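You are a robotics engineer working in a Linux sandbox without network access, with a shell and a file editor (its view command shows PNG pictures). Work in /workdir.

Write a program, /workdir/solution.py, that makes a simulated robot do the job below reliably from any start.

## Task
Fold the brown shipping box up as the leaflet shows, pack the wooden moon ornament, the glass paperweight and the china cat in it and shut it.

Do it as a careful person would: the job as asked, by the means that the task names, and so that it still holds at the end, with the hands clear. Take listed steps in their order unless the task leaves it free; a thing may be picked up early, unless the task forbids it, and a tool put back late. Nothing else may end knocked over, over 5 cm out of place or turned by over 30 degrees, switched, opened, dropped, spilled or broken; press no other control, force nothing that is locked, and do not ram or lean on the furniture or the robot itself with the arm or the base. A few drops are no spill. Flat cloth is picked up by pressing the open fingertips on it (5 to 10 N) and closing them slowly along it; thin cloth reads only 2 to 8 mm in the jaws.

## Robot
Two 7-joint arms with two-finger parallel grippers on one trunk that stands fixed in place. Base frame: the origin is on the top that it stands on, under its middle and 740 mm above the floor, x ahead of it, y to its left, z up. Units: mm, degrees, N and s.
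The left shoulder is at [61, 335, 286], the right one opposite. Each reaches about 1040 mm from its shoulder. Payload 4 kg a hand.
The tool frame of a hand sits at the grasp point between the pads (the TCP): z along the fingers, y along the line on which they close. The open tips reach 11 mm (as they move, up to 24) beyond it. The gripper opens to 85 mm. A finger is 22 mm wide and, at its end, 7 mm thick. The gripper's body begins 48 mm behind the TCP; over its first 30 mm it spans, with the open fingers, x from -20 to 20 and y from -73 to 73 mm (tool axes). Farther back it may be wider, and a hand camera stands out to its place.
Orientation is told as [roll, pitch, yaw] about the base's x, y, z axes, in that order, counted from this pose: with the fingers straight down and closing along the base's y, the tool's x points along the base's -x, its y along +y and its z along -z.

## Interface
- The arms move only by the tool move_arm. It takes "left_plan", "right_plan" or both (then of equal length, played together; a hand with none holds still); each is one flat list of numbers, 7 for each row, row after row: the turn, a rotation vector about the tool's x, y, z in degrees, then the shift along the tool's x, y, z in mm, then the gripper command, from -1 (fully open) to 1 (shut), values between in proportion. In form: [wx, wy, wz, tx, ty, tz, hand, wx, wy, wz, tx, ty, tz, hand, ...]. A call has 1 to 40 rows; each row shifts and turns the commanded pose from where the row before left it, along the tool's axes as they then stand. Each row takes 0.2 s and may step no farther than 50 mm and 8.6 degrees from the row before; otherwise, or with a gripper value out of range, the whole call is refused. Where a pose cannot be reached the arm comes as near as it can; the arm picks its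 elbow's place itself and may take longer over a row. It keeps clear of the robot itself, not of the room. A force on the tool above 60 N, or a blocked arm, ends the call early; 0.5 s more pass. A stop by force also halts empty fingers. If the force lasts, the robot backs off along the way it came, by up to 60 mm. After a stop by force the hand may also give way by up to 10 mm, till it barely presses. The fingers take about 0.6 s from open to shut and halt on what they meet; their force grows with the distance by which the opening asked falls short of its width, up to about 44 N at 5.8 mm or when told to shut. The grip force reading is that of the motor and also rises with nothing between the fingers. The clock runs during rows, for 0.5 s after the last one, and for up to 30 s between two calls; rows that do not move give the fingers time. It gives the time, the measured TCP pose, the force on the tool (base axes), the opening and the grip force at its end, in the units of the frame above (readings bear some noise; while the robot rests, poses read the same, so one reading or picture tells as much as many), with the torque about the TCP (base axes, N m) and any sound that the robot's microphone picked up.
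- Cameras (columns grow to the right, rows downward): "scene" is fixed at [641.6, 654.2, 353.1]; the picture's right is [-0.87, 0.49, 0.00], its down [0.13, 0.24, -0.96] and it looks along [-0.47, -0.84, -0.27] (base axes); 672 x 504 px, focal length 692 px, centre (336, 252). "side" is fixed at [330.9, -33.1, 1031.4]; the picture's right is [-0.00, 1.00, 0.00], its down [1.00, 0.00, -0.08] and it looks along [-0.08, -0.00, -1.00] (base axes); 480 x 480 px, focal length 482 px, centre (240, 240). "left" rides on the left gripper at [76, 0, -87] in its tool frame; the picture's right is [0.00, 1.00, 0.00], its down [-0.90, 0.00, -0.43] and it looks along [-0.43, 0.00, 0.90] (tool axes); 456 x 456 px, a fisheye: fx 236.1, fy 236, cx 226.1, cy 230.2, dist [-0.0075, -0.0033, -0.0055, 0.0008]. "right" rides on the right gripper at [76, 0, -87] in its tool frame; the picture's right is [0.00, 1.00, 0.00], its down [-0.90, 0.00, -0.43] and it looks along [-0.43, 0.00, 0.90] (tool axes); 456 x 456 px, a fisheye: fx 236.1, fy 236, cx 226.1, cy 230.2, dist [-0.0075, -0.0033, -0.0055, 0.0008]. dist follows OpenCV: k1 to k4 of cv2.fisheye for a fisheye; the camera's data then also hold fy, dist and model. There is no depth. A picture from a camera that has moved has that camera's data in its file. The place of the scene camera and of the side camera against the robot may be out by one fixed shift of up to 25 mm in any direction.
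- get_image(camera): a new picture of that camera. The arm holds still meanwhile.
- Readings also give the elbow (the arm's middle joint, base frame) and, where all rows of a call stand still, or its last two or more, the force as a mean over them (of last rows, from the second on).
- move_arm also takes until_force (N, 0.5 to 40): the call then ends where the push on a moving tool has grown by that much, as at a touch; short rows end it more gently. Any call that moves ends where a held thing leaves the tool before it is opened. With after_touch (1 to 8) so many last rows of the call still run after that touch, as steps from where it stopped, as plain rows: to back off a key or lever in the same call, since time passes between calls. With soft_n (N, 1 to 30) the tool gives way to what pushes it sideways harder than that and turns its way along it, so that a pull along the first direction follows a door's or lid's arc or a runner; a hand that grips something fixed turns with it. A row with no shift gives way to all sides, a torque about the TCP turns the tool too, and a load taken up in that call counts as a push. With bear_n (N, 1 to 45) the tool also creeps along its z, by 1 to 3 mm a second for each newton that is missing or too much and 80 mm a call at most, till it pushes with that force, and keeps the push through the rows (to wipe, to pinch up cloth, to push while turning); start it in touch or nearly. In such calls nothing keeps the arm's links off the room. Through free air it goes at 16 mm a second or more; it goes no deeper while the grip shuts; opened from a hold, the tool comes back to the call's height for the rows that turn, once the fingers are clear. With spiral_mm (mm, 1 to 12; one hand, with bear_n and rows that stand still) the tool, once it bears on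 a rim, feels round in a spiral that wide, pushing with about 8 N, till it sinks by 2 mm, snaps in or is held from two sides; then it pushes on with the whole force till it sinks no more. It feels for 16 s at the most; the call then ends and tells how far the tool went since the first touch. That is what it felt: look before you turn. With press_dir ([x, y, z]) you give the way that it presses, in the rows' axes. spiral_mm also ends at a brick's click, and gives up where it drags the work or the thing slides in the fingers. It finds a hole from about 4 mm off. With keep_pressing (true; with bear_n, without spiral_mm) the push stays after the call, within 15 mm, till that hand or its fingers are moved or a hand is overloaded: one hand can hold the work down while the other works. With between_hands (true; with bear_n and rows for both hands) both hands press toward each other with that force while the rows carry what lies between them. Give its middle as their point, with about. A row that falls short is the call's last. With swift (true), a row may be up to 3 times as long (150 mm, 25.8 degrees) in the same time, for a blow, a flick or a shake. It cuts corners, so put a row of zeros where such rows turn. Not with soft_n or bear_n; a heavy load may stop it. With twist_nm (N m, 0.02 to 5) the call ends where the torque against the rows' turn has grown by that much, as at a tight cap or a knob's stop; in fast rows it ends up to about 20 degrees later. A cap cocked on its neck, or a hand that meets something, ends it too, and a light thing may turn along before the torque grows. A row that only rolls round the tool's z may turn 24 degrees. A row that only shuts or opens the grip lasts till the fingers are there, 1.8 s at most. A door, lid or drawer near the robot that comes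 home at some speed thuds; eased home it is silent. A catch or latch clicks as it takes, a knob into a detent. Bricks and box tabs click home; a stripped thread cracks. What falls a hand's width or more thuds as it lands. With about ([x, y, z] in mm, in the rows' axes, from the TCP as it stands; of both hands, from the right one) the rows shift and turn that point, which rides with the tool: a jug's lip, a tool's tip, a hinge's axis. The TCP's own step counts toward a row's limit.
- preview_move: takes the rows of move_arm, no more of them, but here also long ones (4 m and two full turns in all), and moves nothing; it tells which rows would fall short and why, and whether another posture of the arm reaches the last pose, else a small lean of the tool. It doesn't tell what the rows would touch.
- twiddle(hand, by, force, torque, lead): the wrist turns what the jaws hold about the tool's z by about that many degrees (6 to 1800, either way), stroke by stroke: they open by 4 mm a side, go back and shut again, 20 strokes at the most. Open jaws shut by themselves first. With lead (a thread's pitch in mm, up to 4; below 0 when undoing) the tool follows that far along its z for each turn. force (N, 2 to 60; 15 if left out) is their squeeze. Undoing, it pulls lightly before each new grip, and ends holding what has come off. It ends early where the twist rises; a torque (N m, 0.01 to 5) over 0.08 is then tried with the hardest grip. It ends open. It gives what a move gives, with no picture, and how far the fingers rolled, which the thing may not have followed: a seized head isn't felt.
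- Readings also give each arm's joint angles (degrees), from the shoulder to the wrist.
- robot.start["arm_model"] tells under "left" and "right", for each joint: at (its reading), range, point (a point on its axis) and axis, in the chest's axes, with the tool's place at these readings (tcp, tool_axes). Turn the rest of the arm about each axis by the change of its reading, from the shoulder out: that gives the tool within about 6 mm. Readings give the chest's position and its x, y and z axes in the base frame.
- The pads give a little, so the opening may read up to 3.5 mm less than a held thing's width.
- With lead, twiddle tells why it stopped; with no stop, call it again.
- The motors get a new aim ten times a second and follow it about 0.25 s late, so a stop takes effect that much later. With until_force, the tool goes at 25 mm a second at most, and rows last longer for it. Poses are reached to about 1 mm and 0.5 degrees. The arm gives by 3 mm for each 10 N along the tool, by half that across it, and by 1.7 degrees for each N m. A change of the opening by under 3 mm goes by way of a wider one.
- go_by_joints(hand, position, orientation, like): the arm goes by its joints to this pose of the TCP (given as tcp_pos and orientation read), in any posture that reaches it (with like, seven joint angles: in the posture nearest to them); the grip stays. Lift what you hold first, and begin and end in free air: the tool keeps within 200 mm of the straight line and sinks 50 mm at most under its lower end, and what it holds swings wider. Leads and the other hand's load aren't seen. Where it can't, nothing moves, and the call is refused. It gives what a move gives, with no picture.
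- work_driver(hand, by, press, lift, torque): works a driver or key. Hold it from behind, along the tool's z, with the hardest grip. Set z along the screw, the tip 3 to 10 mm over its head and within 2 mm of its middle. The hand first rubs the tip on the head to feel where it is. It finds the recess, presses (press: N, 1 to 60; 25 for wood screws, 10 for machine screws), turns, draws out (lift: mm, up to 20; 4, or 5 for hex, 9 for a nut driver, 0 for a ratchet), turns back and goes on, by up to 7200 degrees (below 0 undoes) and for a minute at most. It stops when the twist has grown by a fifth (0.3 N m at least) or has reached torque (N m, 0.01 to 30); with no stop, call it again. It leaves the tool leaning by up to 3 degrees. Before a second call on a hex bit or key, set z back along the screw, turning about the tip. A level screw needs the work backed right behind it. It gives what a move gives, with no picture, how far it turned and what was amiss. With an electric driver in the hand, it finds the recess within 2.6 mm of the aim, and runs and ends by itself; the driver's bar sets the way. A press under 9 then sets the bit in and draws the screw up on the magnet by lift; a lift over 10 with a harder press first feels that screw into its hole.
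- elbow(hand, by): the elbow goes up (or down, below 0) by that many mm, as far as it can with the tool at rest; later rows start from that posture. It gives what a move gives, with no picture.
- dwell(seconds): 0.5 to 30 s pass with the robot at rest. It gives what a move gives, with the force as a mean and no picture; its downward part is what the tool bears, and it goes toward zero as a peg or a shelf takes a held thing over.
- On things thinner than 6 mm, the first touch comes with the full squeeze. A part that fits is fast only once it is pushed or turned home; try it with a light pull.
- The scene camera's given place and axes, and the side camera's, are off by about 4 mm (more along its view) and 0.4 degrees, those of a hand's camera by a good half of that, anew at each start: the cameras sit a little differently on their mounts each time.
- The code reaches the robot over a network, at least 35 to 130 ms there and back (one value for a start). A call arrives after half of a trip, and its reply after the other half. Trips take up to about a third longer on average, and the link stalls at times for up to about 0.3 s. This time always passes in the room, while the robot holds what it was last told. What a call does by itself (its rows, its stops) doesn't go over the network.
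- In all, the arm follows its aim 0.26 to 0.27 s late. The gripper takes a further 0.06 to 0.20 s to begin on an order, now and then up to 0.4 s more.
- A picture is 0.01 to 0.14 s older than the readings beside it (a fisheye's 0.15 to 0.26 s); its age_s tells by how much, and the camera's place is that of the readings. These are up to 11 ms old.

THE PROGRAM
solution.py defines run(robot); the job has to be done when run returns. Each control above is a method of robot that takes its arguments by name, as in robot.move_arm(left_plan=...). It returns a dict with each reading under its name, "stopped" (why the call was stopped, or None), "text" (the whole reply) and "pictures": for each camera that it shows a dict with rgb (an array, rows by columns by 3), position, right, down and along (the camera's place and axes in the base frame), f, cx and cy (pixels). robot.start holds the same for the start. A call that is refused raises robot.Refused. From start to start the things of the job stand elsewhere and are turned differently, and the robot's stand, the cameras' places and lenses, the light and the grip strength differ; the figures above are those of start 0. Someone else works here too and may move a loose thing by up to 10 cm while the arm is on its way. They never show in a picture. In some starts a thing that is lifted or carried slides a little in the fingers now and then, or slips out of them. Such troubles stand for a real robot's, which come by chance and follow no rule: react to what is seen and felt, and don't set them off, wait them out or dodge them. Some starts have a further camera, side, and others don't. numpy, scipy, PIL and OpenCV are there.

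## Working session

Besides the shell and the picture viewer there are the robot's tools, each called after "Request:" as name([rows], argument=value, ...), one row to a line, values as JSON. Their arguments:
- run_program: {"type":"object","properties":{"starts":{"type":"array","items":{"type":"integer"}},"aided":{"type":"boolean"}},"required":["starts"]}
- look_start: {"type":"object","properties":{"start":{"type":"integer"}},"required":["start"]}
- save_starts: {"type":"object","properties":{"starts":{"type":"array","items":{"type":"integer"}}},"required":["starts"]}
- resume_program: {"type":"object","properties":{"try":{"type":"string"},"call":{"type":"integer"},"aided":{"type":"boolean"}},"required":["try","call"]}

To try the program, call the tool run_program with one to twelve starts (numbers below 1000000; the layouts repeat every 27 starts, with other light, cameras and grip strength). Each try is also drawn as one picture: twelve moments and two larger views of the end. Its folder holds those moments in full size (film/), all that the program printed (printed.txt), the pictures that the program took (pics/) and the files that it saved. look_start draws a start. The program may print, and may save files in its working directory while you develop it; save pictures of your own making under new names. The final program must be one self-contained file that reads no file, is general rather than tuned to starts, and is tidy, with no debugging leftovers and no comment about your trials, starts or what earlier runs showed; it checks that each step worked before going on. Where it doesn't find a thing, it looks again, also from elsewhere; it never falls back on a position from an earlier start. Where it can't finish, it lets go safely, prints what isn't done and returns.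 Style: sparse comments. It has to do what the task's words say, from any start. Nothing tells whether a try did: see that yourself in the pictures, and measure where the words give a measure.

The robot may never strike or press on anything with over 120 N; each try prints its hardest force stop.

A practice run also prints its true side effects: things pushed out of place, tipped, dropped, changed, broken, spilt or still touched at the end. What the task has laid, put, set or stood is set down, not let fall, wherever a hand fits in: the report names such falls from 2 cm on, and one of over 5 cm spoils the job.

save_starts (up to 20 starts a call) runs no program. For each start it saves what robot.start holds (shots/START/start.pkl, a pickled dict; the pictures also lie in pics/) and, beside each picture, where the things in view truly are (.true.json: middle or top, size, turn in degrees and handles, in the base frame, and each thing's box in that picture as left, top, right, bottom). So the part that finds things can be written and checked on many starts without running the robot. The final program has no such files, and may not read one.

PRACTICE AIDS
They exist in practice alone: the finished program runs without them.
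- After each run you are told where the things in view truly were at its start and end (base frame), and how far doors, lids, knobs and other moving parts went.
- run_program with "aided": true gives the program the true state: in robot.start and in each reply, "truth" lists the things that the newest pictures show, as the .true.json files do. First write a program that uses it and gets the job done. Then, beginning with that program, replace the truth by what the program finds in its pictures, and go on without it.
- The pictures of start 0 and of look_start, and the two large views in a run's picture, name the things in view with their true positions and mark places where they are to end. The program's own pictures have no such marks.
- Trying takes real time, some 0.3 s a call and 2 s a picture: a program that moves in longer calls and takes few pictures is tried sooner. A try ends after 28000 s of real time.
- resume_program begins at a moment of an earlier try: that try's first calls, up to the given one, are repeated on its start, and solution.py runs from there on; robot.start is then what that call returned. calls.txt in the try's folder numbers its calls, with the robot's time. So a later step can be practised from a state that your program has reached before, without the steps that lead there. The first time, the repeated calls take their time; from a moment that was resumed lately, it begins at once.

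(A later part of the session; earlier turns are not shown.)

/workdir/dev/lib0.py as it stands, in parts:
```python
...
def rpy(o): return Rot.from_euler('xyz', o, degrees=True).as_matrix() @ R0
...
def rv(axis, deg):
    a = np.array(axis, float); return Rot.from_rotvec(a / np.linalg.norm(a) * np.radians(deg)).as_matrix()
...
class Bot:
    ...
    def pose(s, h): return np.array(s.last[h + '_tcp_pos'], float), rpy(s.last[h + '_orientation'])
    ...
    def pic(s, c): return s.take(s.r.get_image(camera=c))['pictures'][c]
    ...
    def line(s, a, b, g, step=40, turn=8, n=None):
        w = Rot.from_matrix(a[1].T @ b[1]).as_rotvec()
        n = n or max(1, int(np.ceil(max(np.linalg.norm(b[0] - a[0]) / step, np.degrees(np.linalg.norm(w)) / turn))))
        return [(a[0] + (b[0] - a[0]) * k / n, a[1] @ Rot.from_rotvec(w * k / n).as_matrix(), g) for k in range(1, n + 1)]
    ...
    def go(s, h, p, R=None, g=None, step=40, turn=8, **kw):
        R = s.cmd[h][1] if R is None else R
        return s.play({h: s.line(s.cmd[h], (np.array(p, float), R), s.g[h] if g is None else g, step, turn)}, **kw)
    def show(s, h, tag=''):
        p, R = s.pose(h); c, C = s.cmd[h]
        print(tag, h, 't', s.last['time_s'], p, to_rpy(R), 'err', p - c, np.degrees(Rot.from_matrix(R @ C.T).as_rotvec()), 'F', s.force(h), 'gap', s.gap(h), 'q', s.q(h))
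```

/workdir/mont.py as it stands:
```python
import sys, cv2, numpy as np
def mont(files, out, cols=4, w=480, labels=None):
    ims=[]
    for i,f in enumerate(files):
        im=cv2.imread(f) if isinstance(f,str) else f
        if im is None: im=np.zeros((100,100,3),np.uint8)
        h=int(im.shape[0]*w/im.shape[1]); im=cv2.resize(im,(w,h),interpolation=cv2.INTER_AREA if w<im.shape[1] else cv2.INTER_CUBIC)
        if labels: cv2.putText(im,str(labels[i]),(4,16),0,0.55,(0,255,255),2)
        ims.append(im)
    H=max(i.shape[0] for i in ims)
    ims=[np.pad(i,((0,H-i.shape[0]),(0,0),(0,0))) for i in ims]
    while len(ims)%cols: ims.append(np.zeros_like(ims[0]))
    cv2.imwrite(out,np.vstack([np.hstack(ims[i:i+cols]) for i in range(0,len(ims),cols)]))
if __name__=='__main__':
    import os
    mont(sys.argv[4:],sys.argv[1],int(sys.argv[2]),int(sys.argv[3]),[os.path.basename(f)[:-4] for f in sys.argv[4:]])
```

```bash
cd /workdir; ls runs/004_start6 runs/004_start6/*/; cat runs/004_start6/calls.txt | cut -c1-200; python3 mont.py m1.png 3 640 $(ls runs/004_start6/pics/*.png | grep -v /000_)
```

```text
runs/004_start6:
calls.txt
film
film.png
pics
printed.txt
solution.py

runs/004_start6/film/:
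00_0s.png
01_0s.png
02_5s.png
03_5s.png
04_5s.png
05_13s.png
06_13s.png
07_13s.png
08_13s.png
09_13s.png
10_13s.png
11_13s.png

runs/004_start6/pics/:
000_left.json
000_left.png
000_right.json
000_right.png
000_scene.json
000_scene.png
000_side.json
000_side.png
005_left.json
005_left.png
007_left.json
007_left.png
009_left.json
009_left.png
013_right.json
013_right.png
014_scene.json
014_scene.png
015_side.json
015_side.png
1 2.1 s move_arm
2 3.4 s move_arm
3 5.2 s move_arm
4 5.3 s get_image
5 6.6 s move_arm
6 6.7 s get_image
7 8.4 s move_arm
8 8.5 s get_image
9 10.2 s move_arm
10 12.6 s move_arm
11 12.7 s get_image
12 12.8 s get_image
13 13.0 s get_image
14 13.1 s preview_move
```

View /workdir/m1.png

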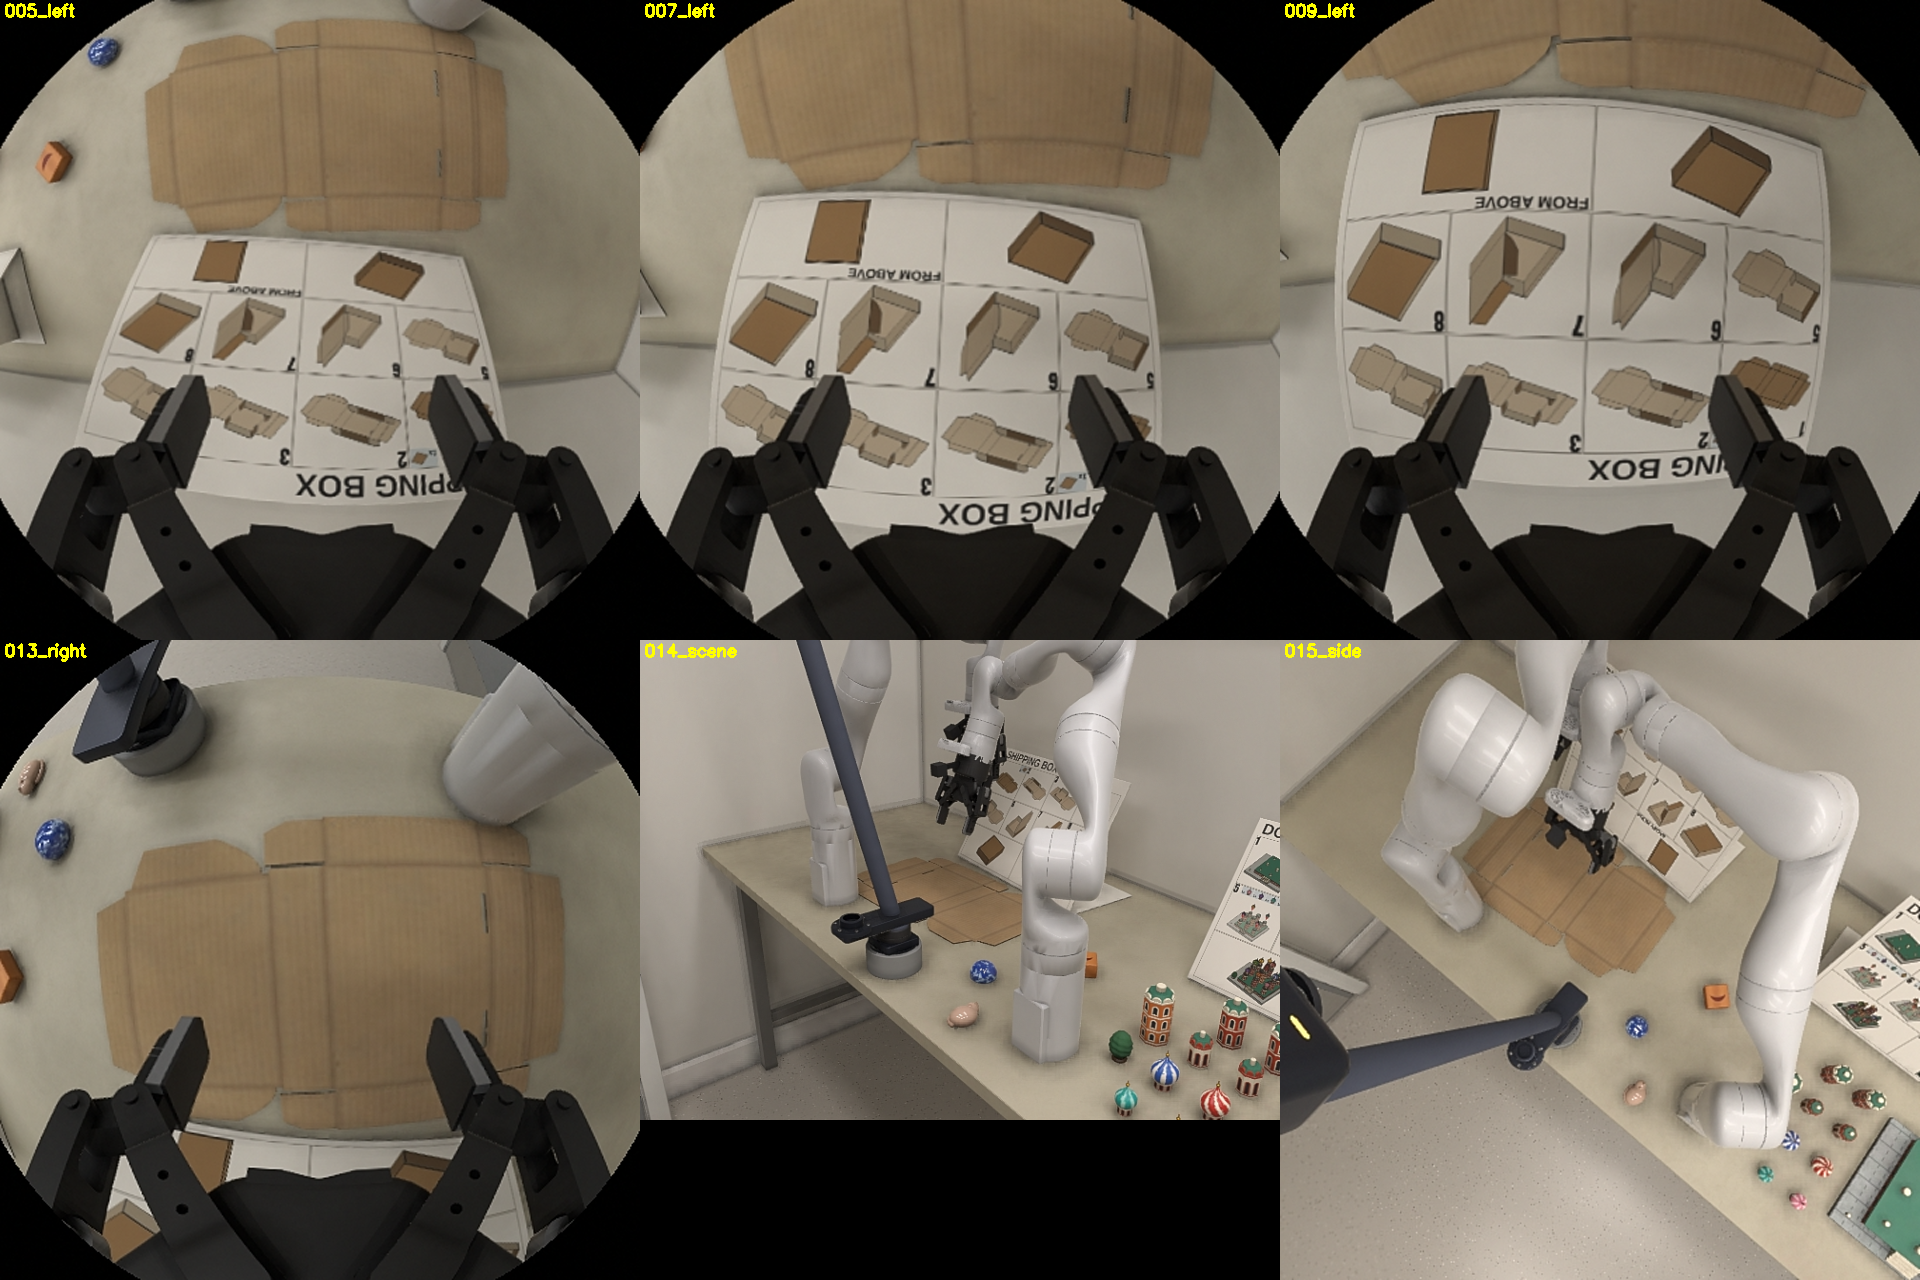

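View /workdir/runs/004_start6/film.png

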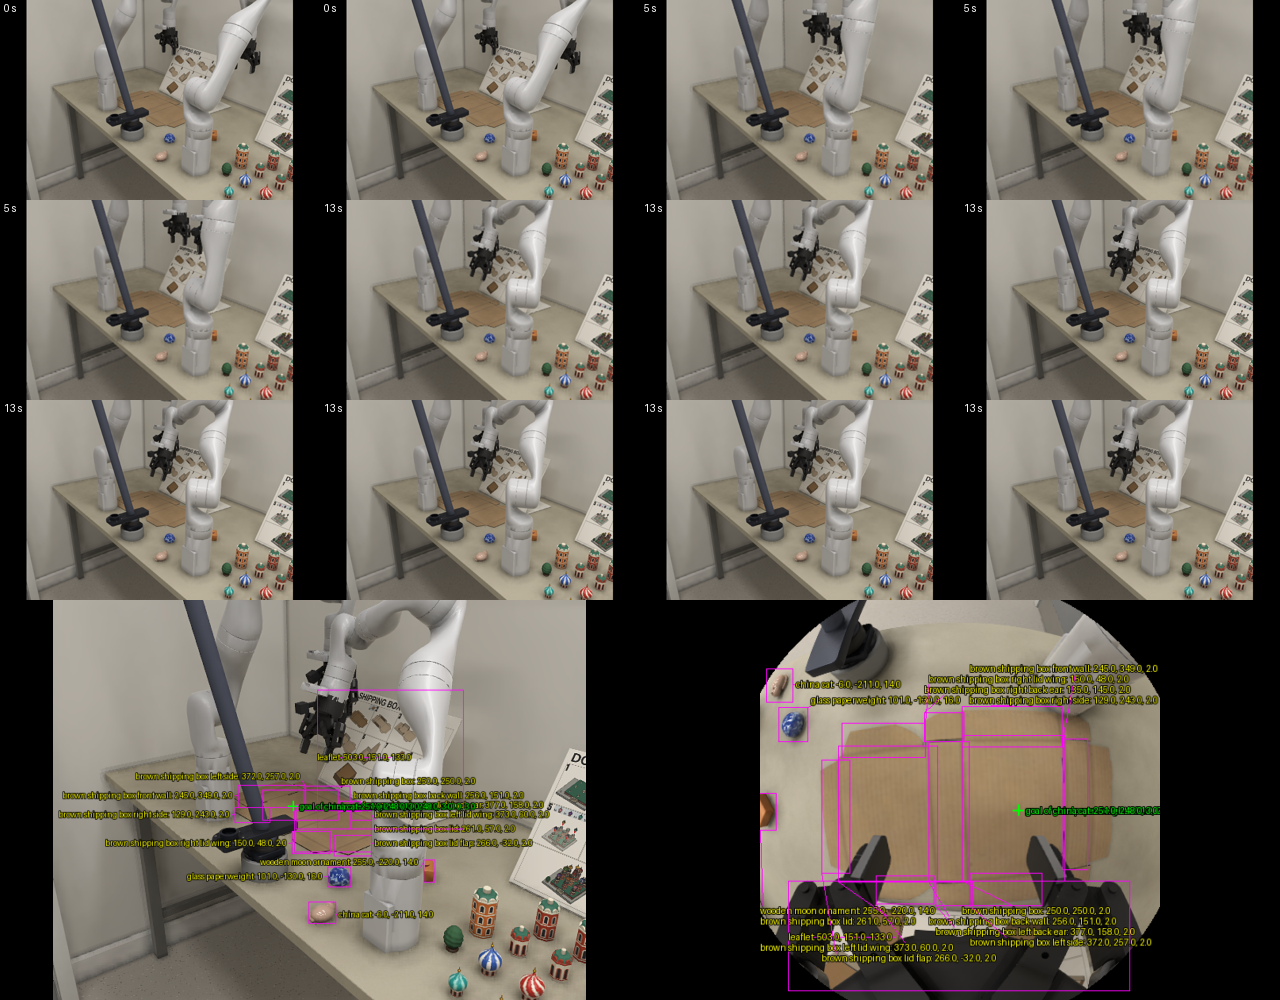

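```bash
cd /workdir/dev && cat > cam.py <<'E'
import json, numpy as np, cv2
def load(path):
    c=json.load(open(path[:-4]+'.json')); c['rgb']=cv2.imread(path)[:,:,::-1].copy(); return c
def project(c,P):
    P=np.asarray(P,float)-np.array(c['position'])
    x,y,z=P@np.array(c['right']),P@np.array(c['down']),P@np.array(c['along'])
    if c.get('model')=='fisheye':
        r=np.hypot(x,y)+1e-9; t=np.arctan2(r,z); k=c['dist']
        d=t*(1+k[0]*t**2+k[1]*t**4+k[2]*t**6+k[3]*t**8)/r
        return np.stack([c['cx']+c['f']*x*d,c['cy']+c['fy']*y*d],-1)
    return np.stack([c['cx']+c['f']*x/z,c['cy']+c.get('fy',c['f'])*y/z],-1)
def plane(c,o,u,v,us,vs,res=1):
    U,V=np.meshgrid(np.arange(us[0],us[1],res),np.arange(vs[0],vs[1],res))
    P=np.array(o)+U[...,None]*np.array(u)+V[...,None]*np.array(v)
    m=project(c,P).astype(np.float32)
    return cv2.remap(c['rgb'],m[...,0],m[...,1],cv2.INTER_CUBIC)
E
python3 - <<'E'
from cam import *
a=np.radians(-177); ex=np.array([np.cos(a),np.sin(a),0]); ey=np.array([-np.sin(a),np.cos(a),0])
ims=[]
for f in ['013_right','005_left']:
    c=load(f'../runs/004_start6/pics/{f}.png')
    im=plane(c,[250,250,3],ey,ex,(-200,330),(-170,170),1/3)
    for k in range(-200,330,50):
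        cv2.putText(im,str(k),((k+200)*3,15),0,0.5,(255,255,0),1); im[:25,(k+200)*3]=255
    for k in range(-150,170,50):
        cv2.putText(im,str(k),(0,(k+170)*3),0,0.5,(255,255,0),1); im[(k+170)*3,:25]=255
    ims.append(im)
cv2.imwrite('../m1.png',np.vstack(ims)[:,:,::-1])
c=load('../runs/004_start6/pics/009_left.png')
a=np.radians(-94); ex=np.array([np.cos(a),np.sin(a),0]); n=np.array([-np.sin(a),np.cos(a),0])
up=n*np.cos(np.radians(57))+np.array([0,0,1])*np.sin(np.radians(57))
im=plane(c,[503,151,133],ex,-up,(-230,230),(-180,180),1/3.5)
cv2.imwrite('../m2.png',im[:,:,::-1])
E
```

```text
(no output)
```

View /workdir/m1.png

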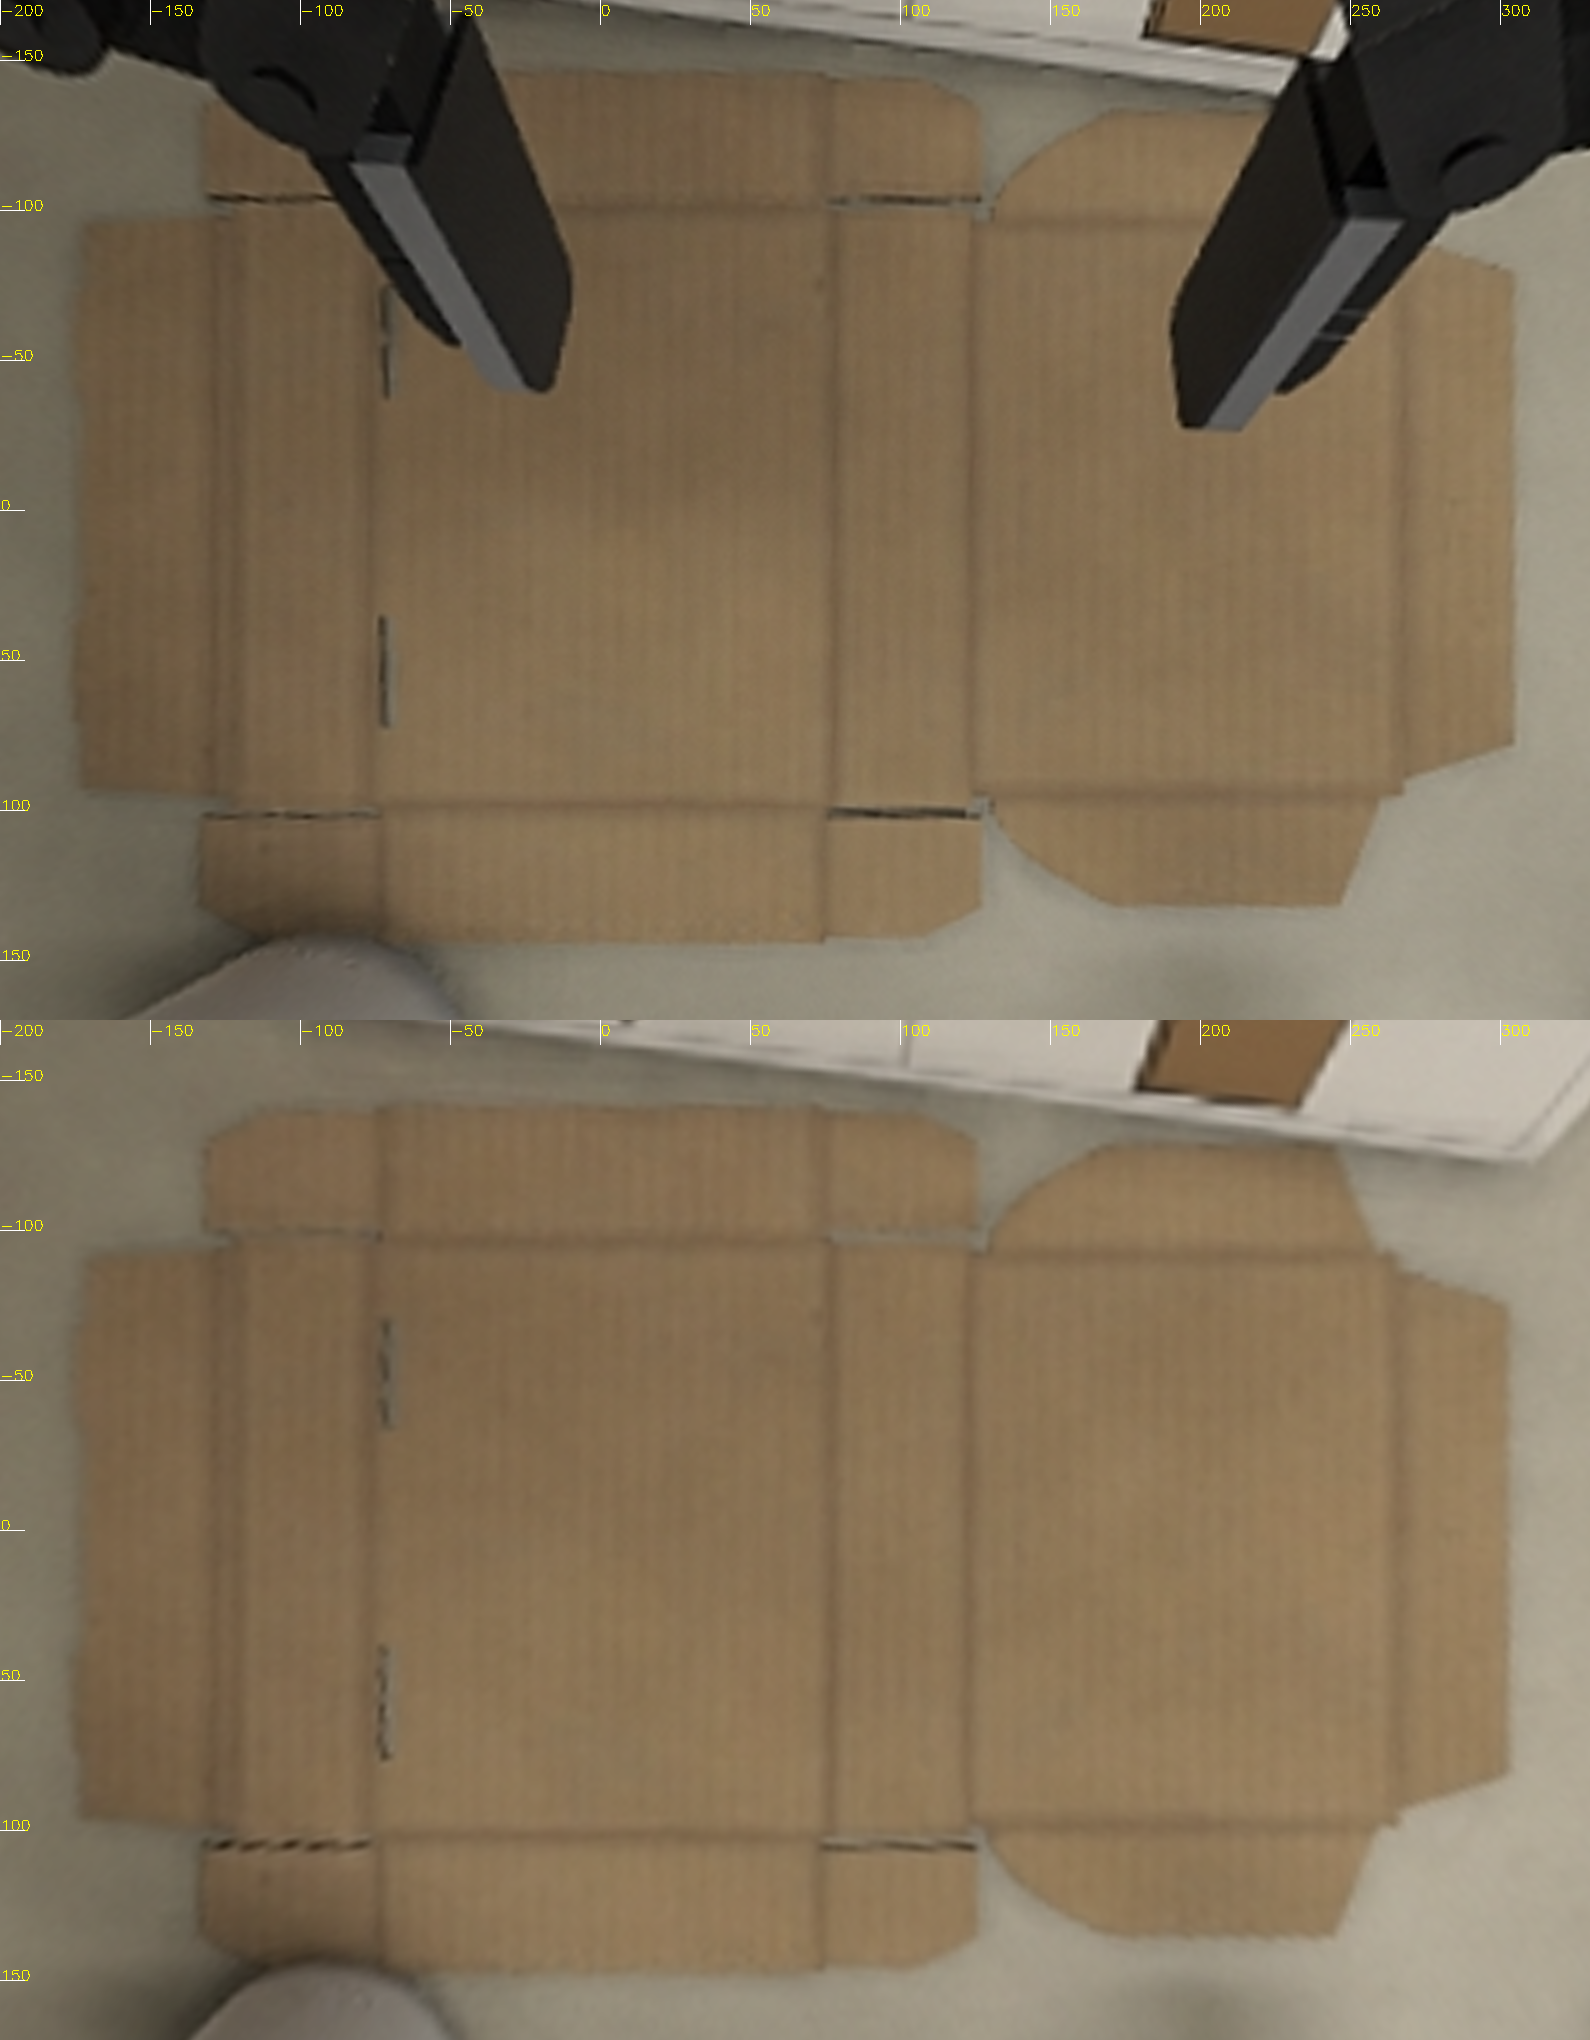

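View /workdir/m2.png

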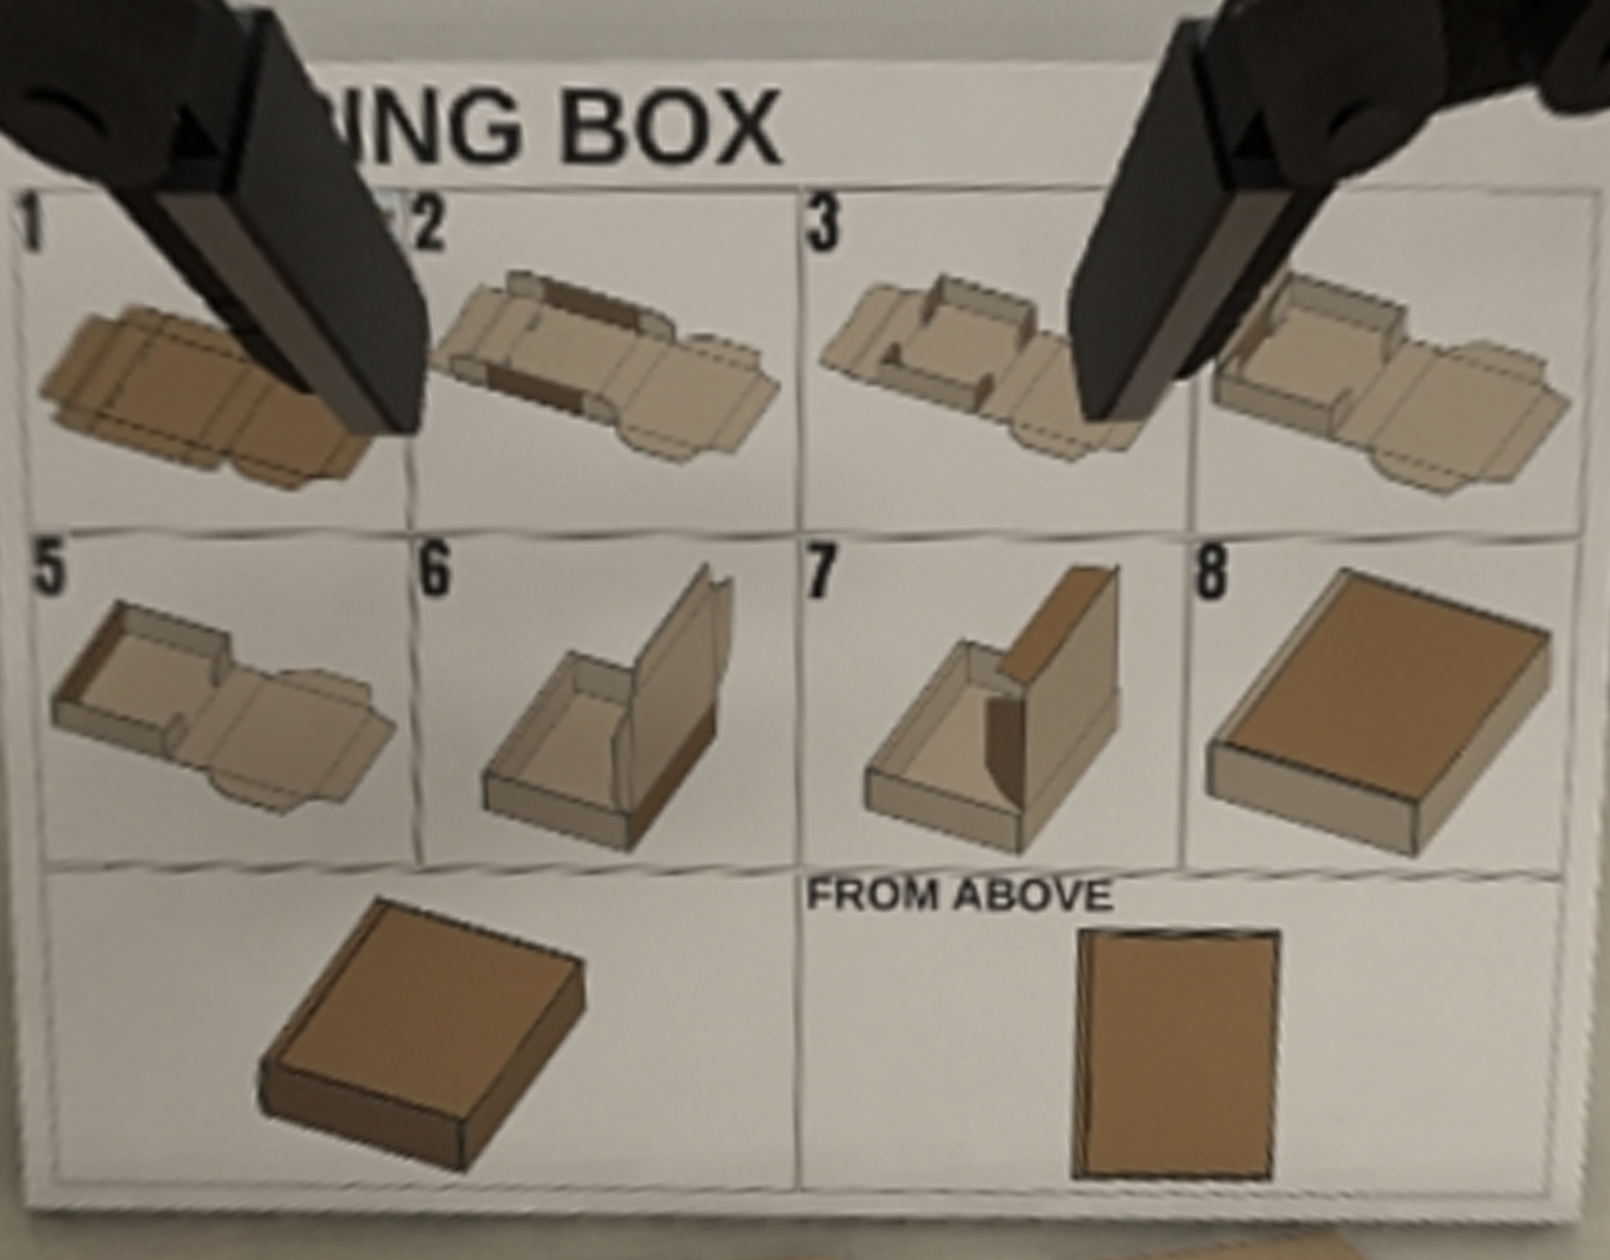

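```bash
cd /workdir/dev && python3 - <<'E'
from cam import *
import sys; sys.path.insert(0,'..')
from mont import mont
ims=[]
for i in range(27):
    c=load(f'../shots/{i}/pics/000_side.png')
    im=plane(c,[0,0,0],[0,-1,0],[-1,0,0],(-800,800),(-600,300),2.5)[:,:,::-1].copy()
    for x in range(-200,600,100):
        r=int((600-x)/2.5); cv2.line(im,(0,r),(12,r),(0,255,255),1); cv2.putText(im,str(x),(14,r+4),0,0.35,(0,255,255),1)
        for y in range(-700,800,100): cv2.circle(im,(int((800-y)/2.5),r),1,(0,0,255),-1)
    for p in ([60,330],[60,-330],[0,0]): cv2.circle(im,(int((800-p[1])/2.5),int((600-p[0])/2.5)),18,(255,0,0),1)
    ims.append(im)
mont(ims[:15],'../m1.png',3,640,list(range(15)))
mont(ims[15:],'../m2.png',3,640,list(range(15,27)))
E
```

```text
(no output)
```

View /workdir/m1.png

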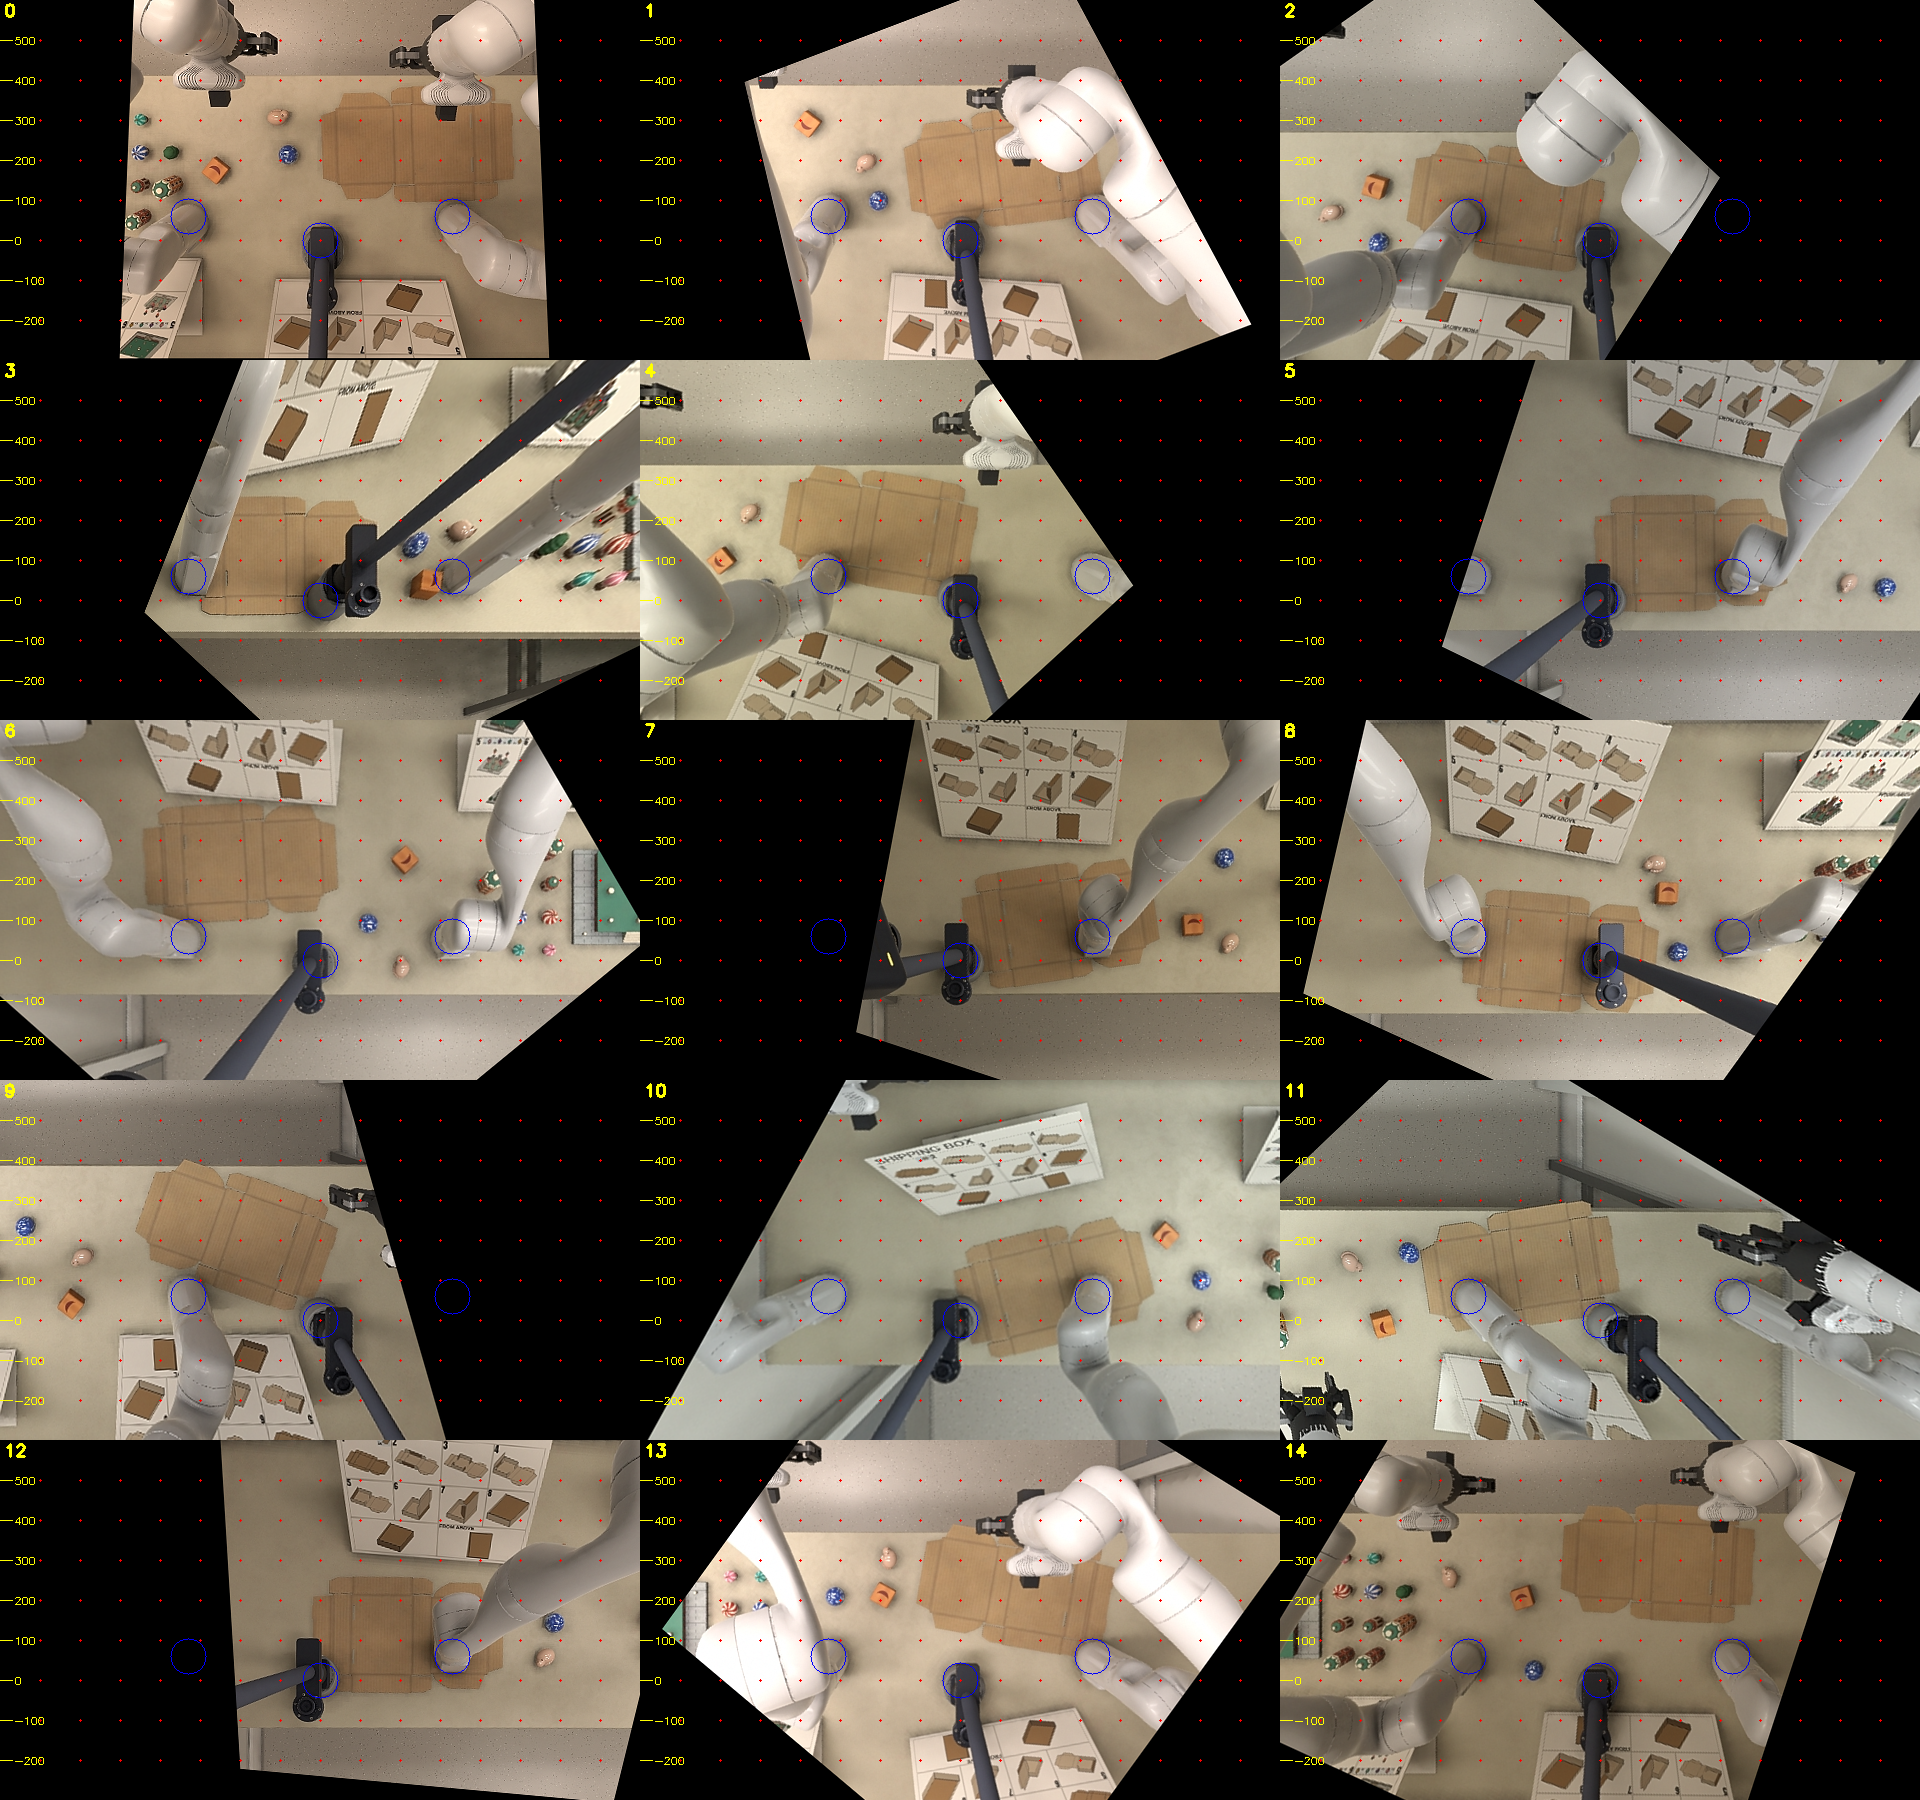

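View /workdir/m2.png

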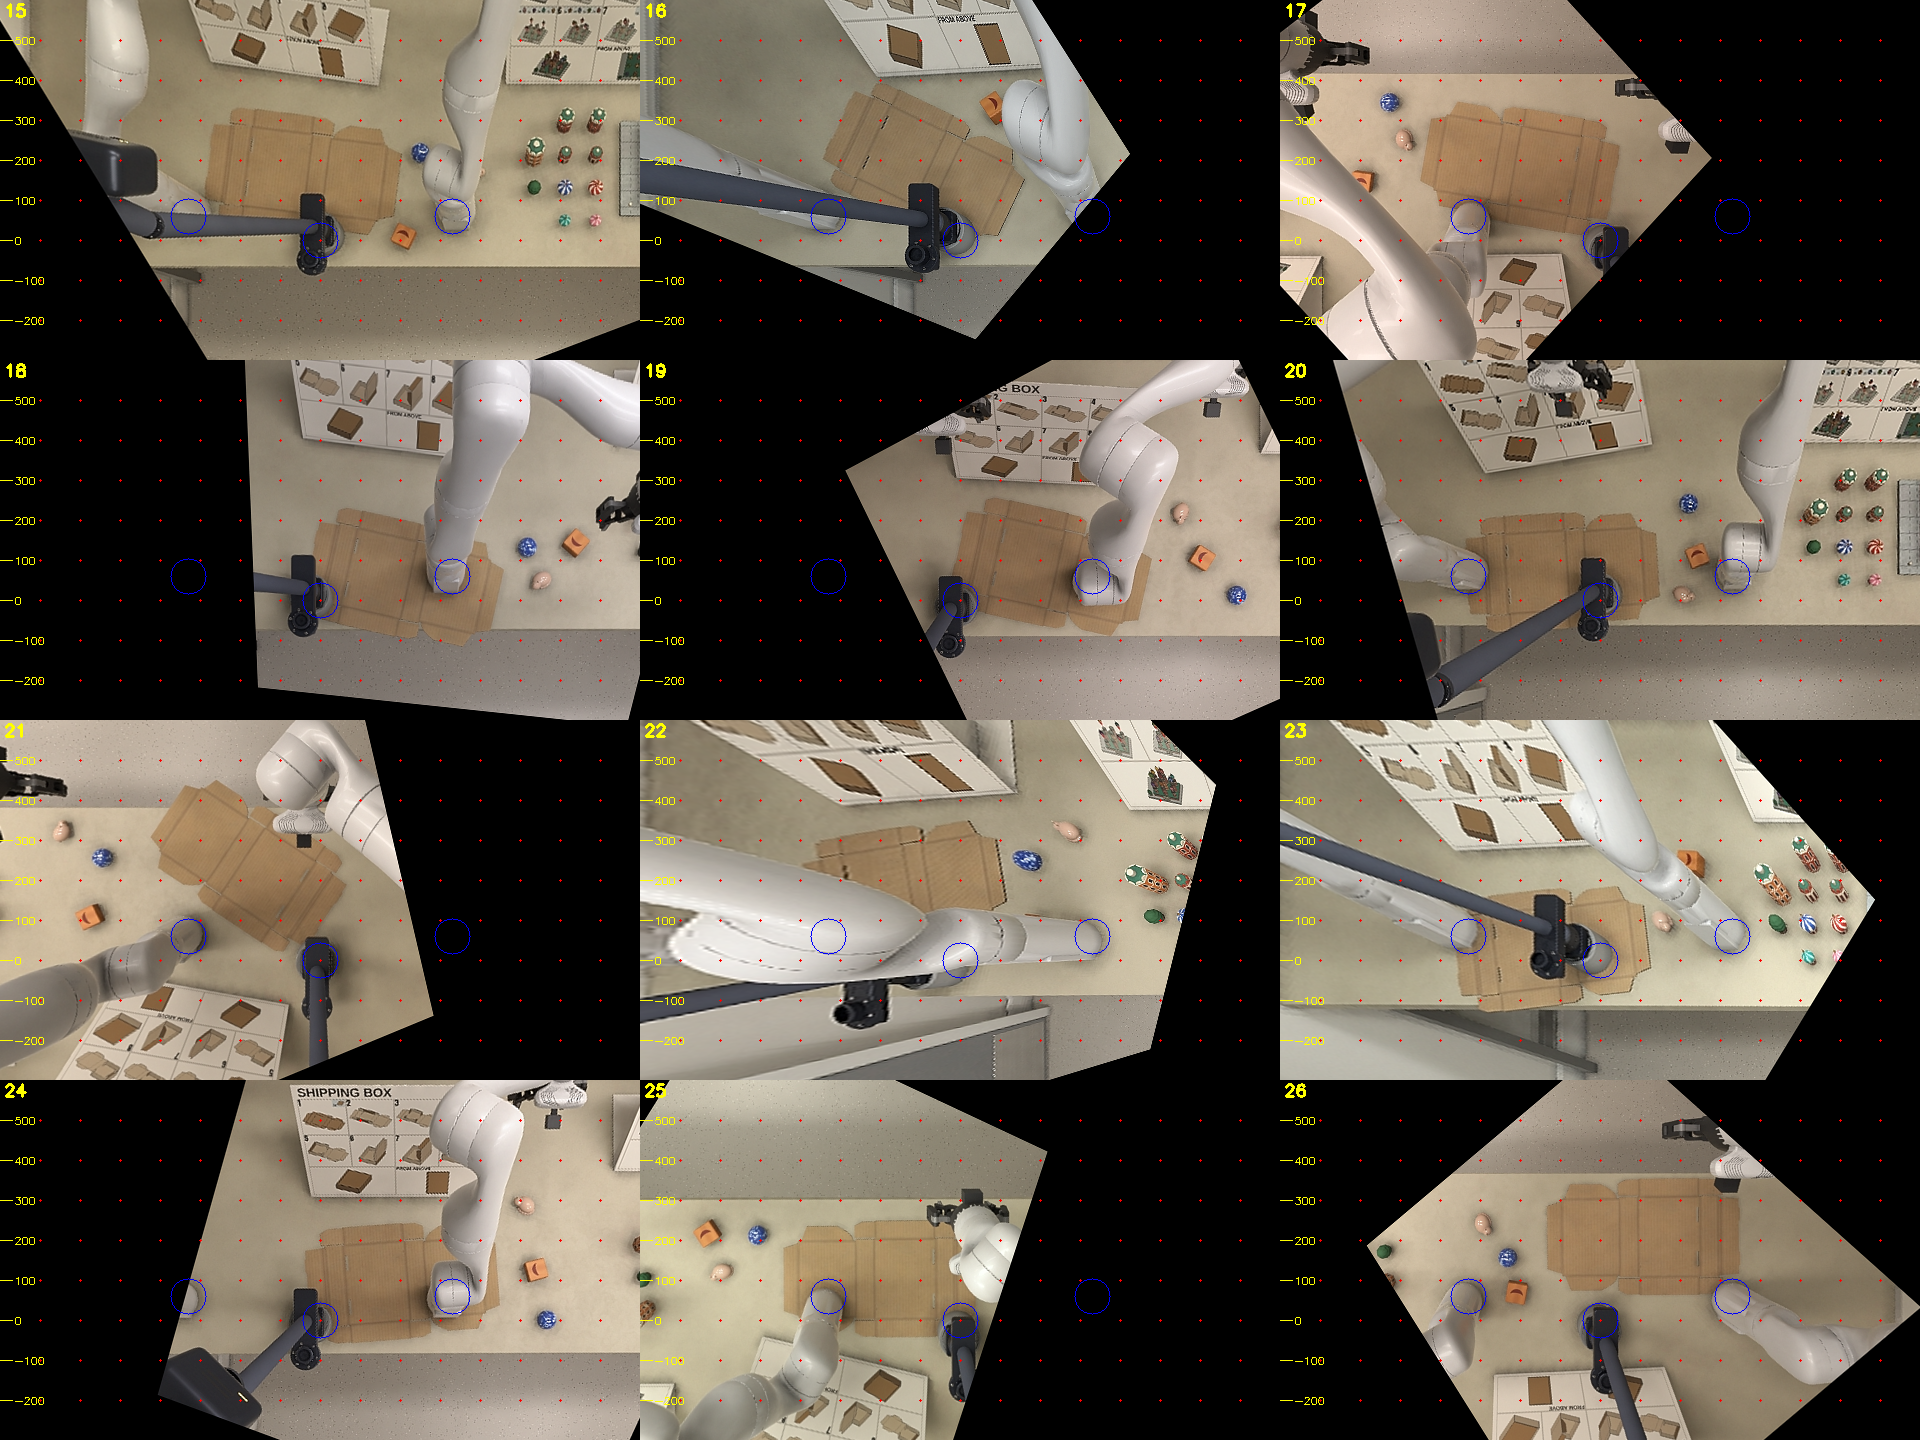

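```bash
cd /workdir/dev && cat >> lib0.py <<'E'
B = 'brown shipping box'
def hinges(b):
    return {n[19:]: round(t['now']) for n, t in b.truth.items() if n.startswith(B) and 'now' in t}
def boxframe(b):
    t = b.truth[B]; return np.array(t['centre'][:2] + [0.]), rv([0, 0, 1], t['yaw'])
def tell(b, tag=''):
    t = b.truth[B]; print(tag, 'box', t['centre'], t['yaw'], t['tilt'], hinges(b))
E
cat > e2.py <<'E'
def run(robot):
    b=Bot(robot); tell(b)
    c,F=boxframe(b)
    h='right' if c[1]>0 else 'left'
    o='left' if c[1]>0 else 'right'
    b.go(o,[330,np.sign(c[1])*600,350]); b.show(o)
    p=c+[75,0,0]
    b.go(h,p+[60,0,280],rpy([0,0,0]),g=1); b.show(h)
    b.go(h,p+[0,0,45]); b.show(h)
    r=b.go(h,p+[0,0,10],step=4,until_force=4); b.show(h); print(r['text'][:200])
    b.cmd[h]=b.pose(h)
    b.go(h,b.cmd[h][0]+[0,0,-2]); b.show(h)
    b.go(h,b.cmd[h][0]+[0,0,0]); b.show(h)
    for k in range(4):
        b.go(h,b.cmd[h][0]+[15,0,0],step=5); b.show(h); tell(b)
    b.pic('side'); tell(b)
    for k in range(3):
        b.go(h,b.cmd[h][0]+[0,-np.sign(c[1])*20,0],step=5); b.show(h); tell(b)
    b.pic('side'); tell(b)
    b.go(h,b.cmd[h][0]+[0,0,100]); b.show(h)
    b.pic(h); tell(b)
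E
cat lib0.py e2.py > ../solution.py
```

```text
(no output)
```

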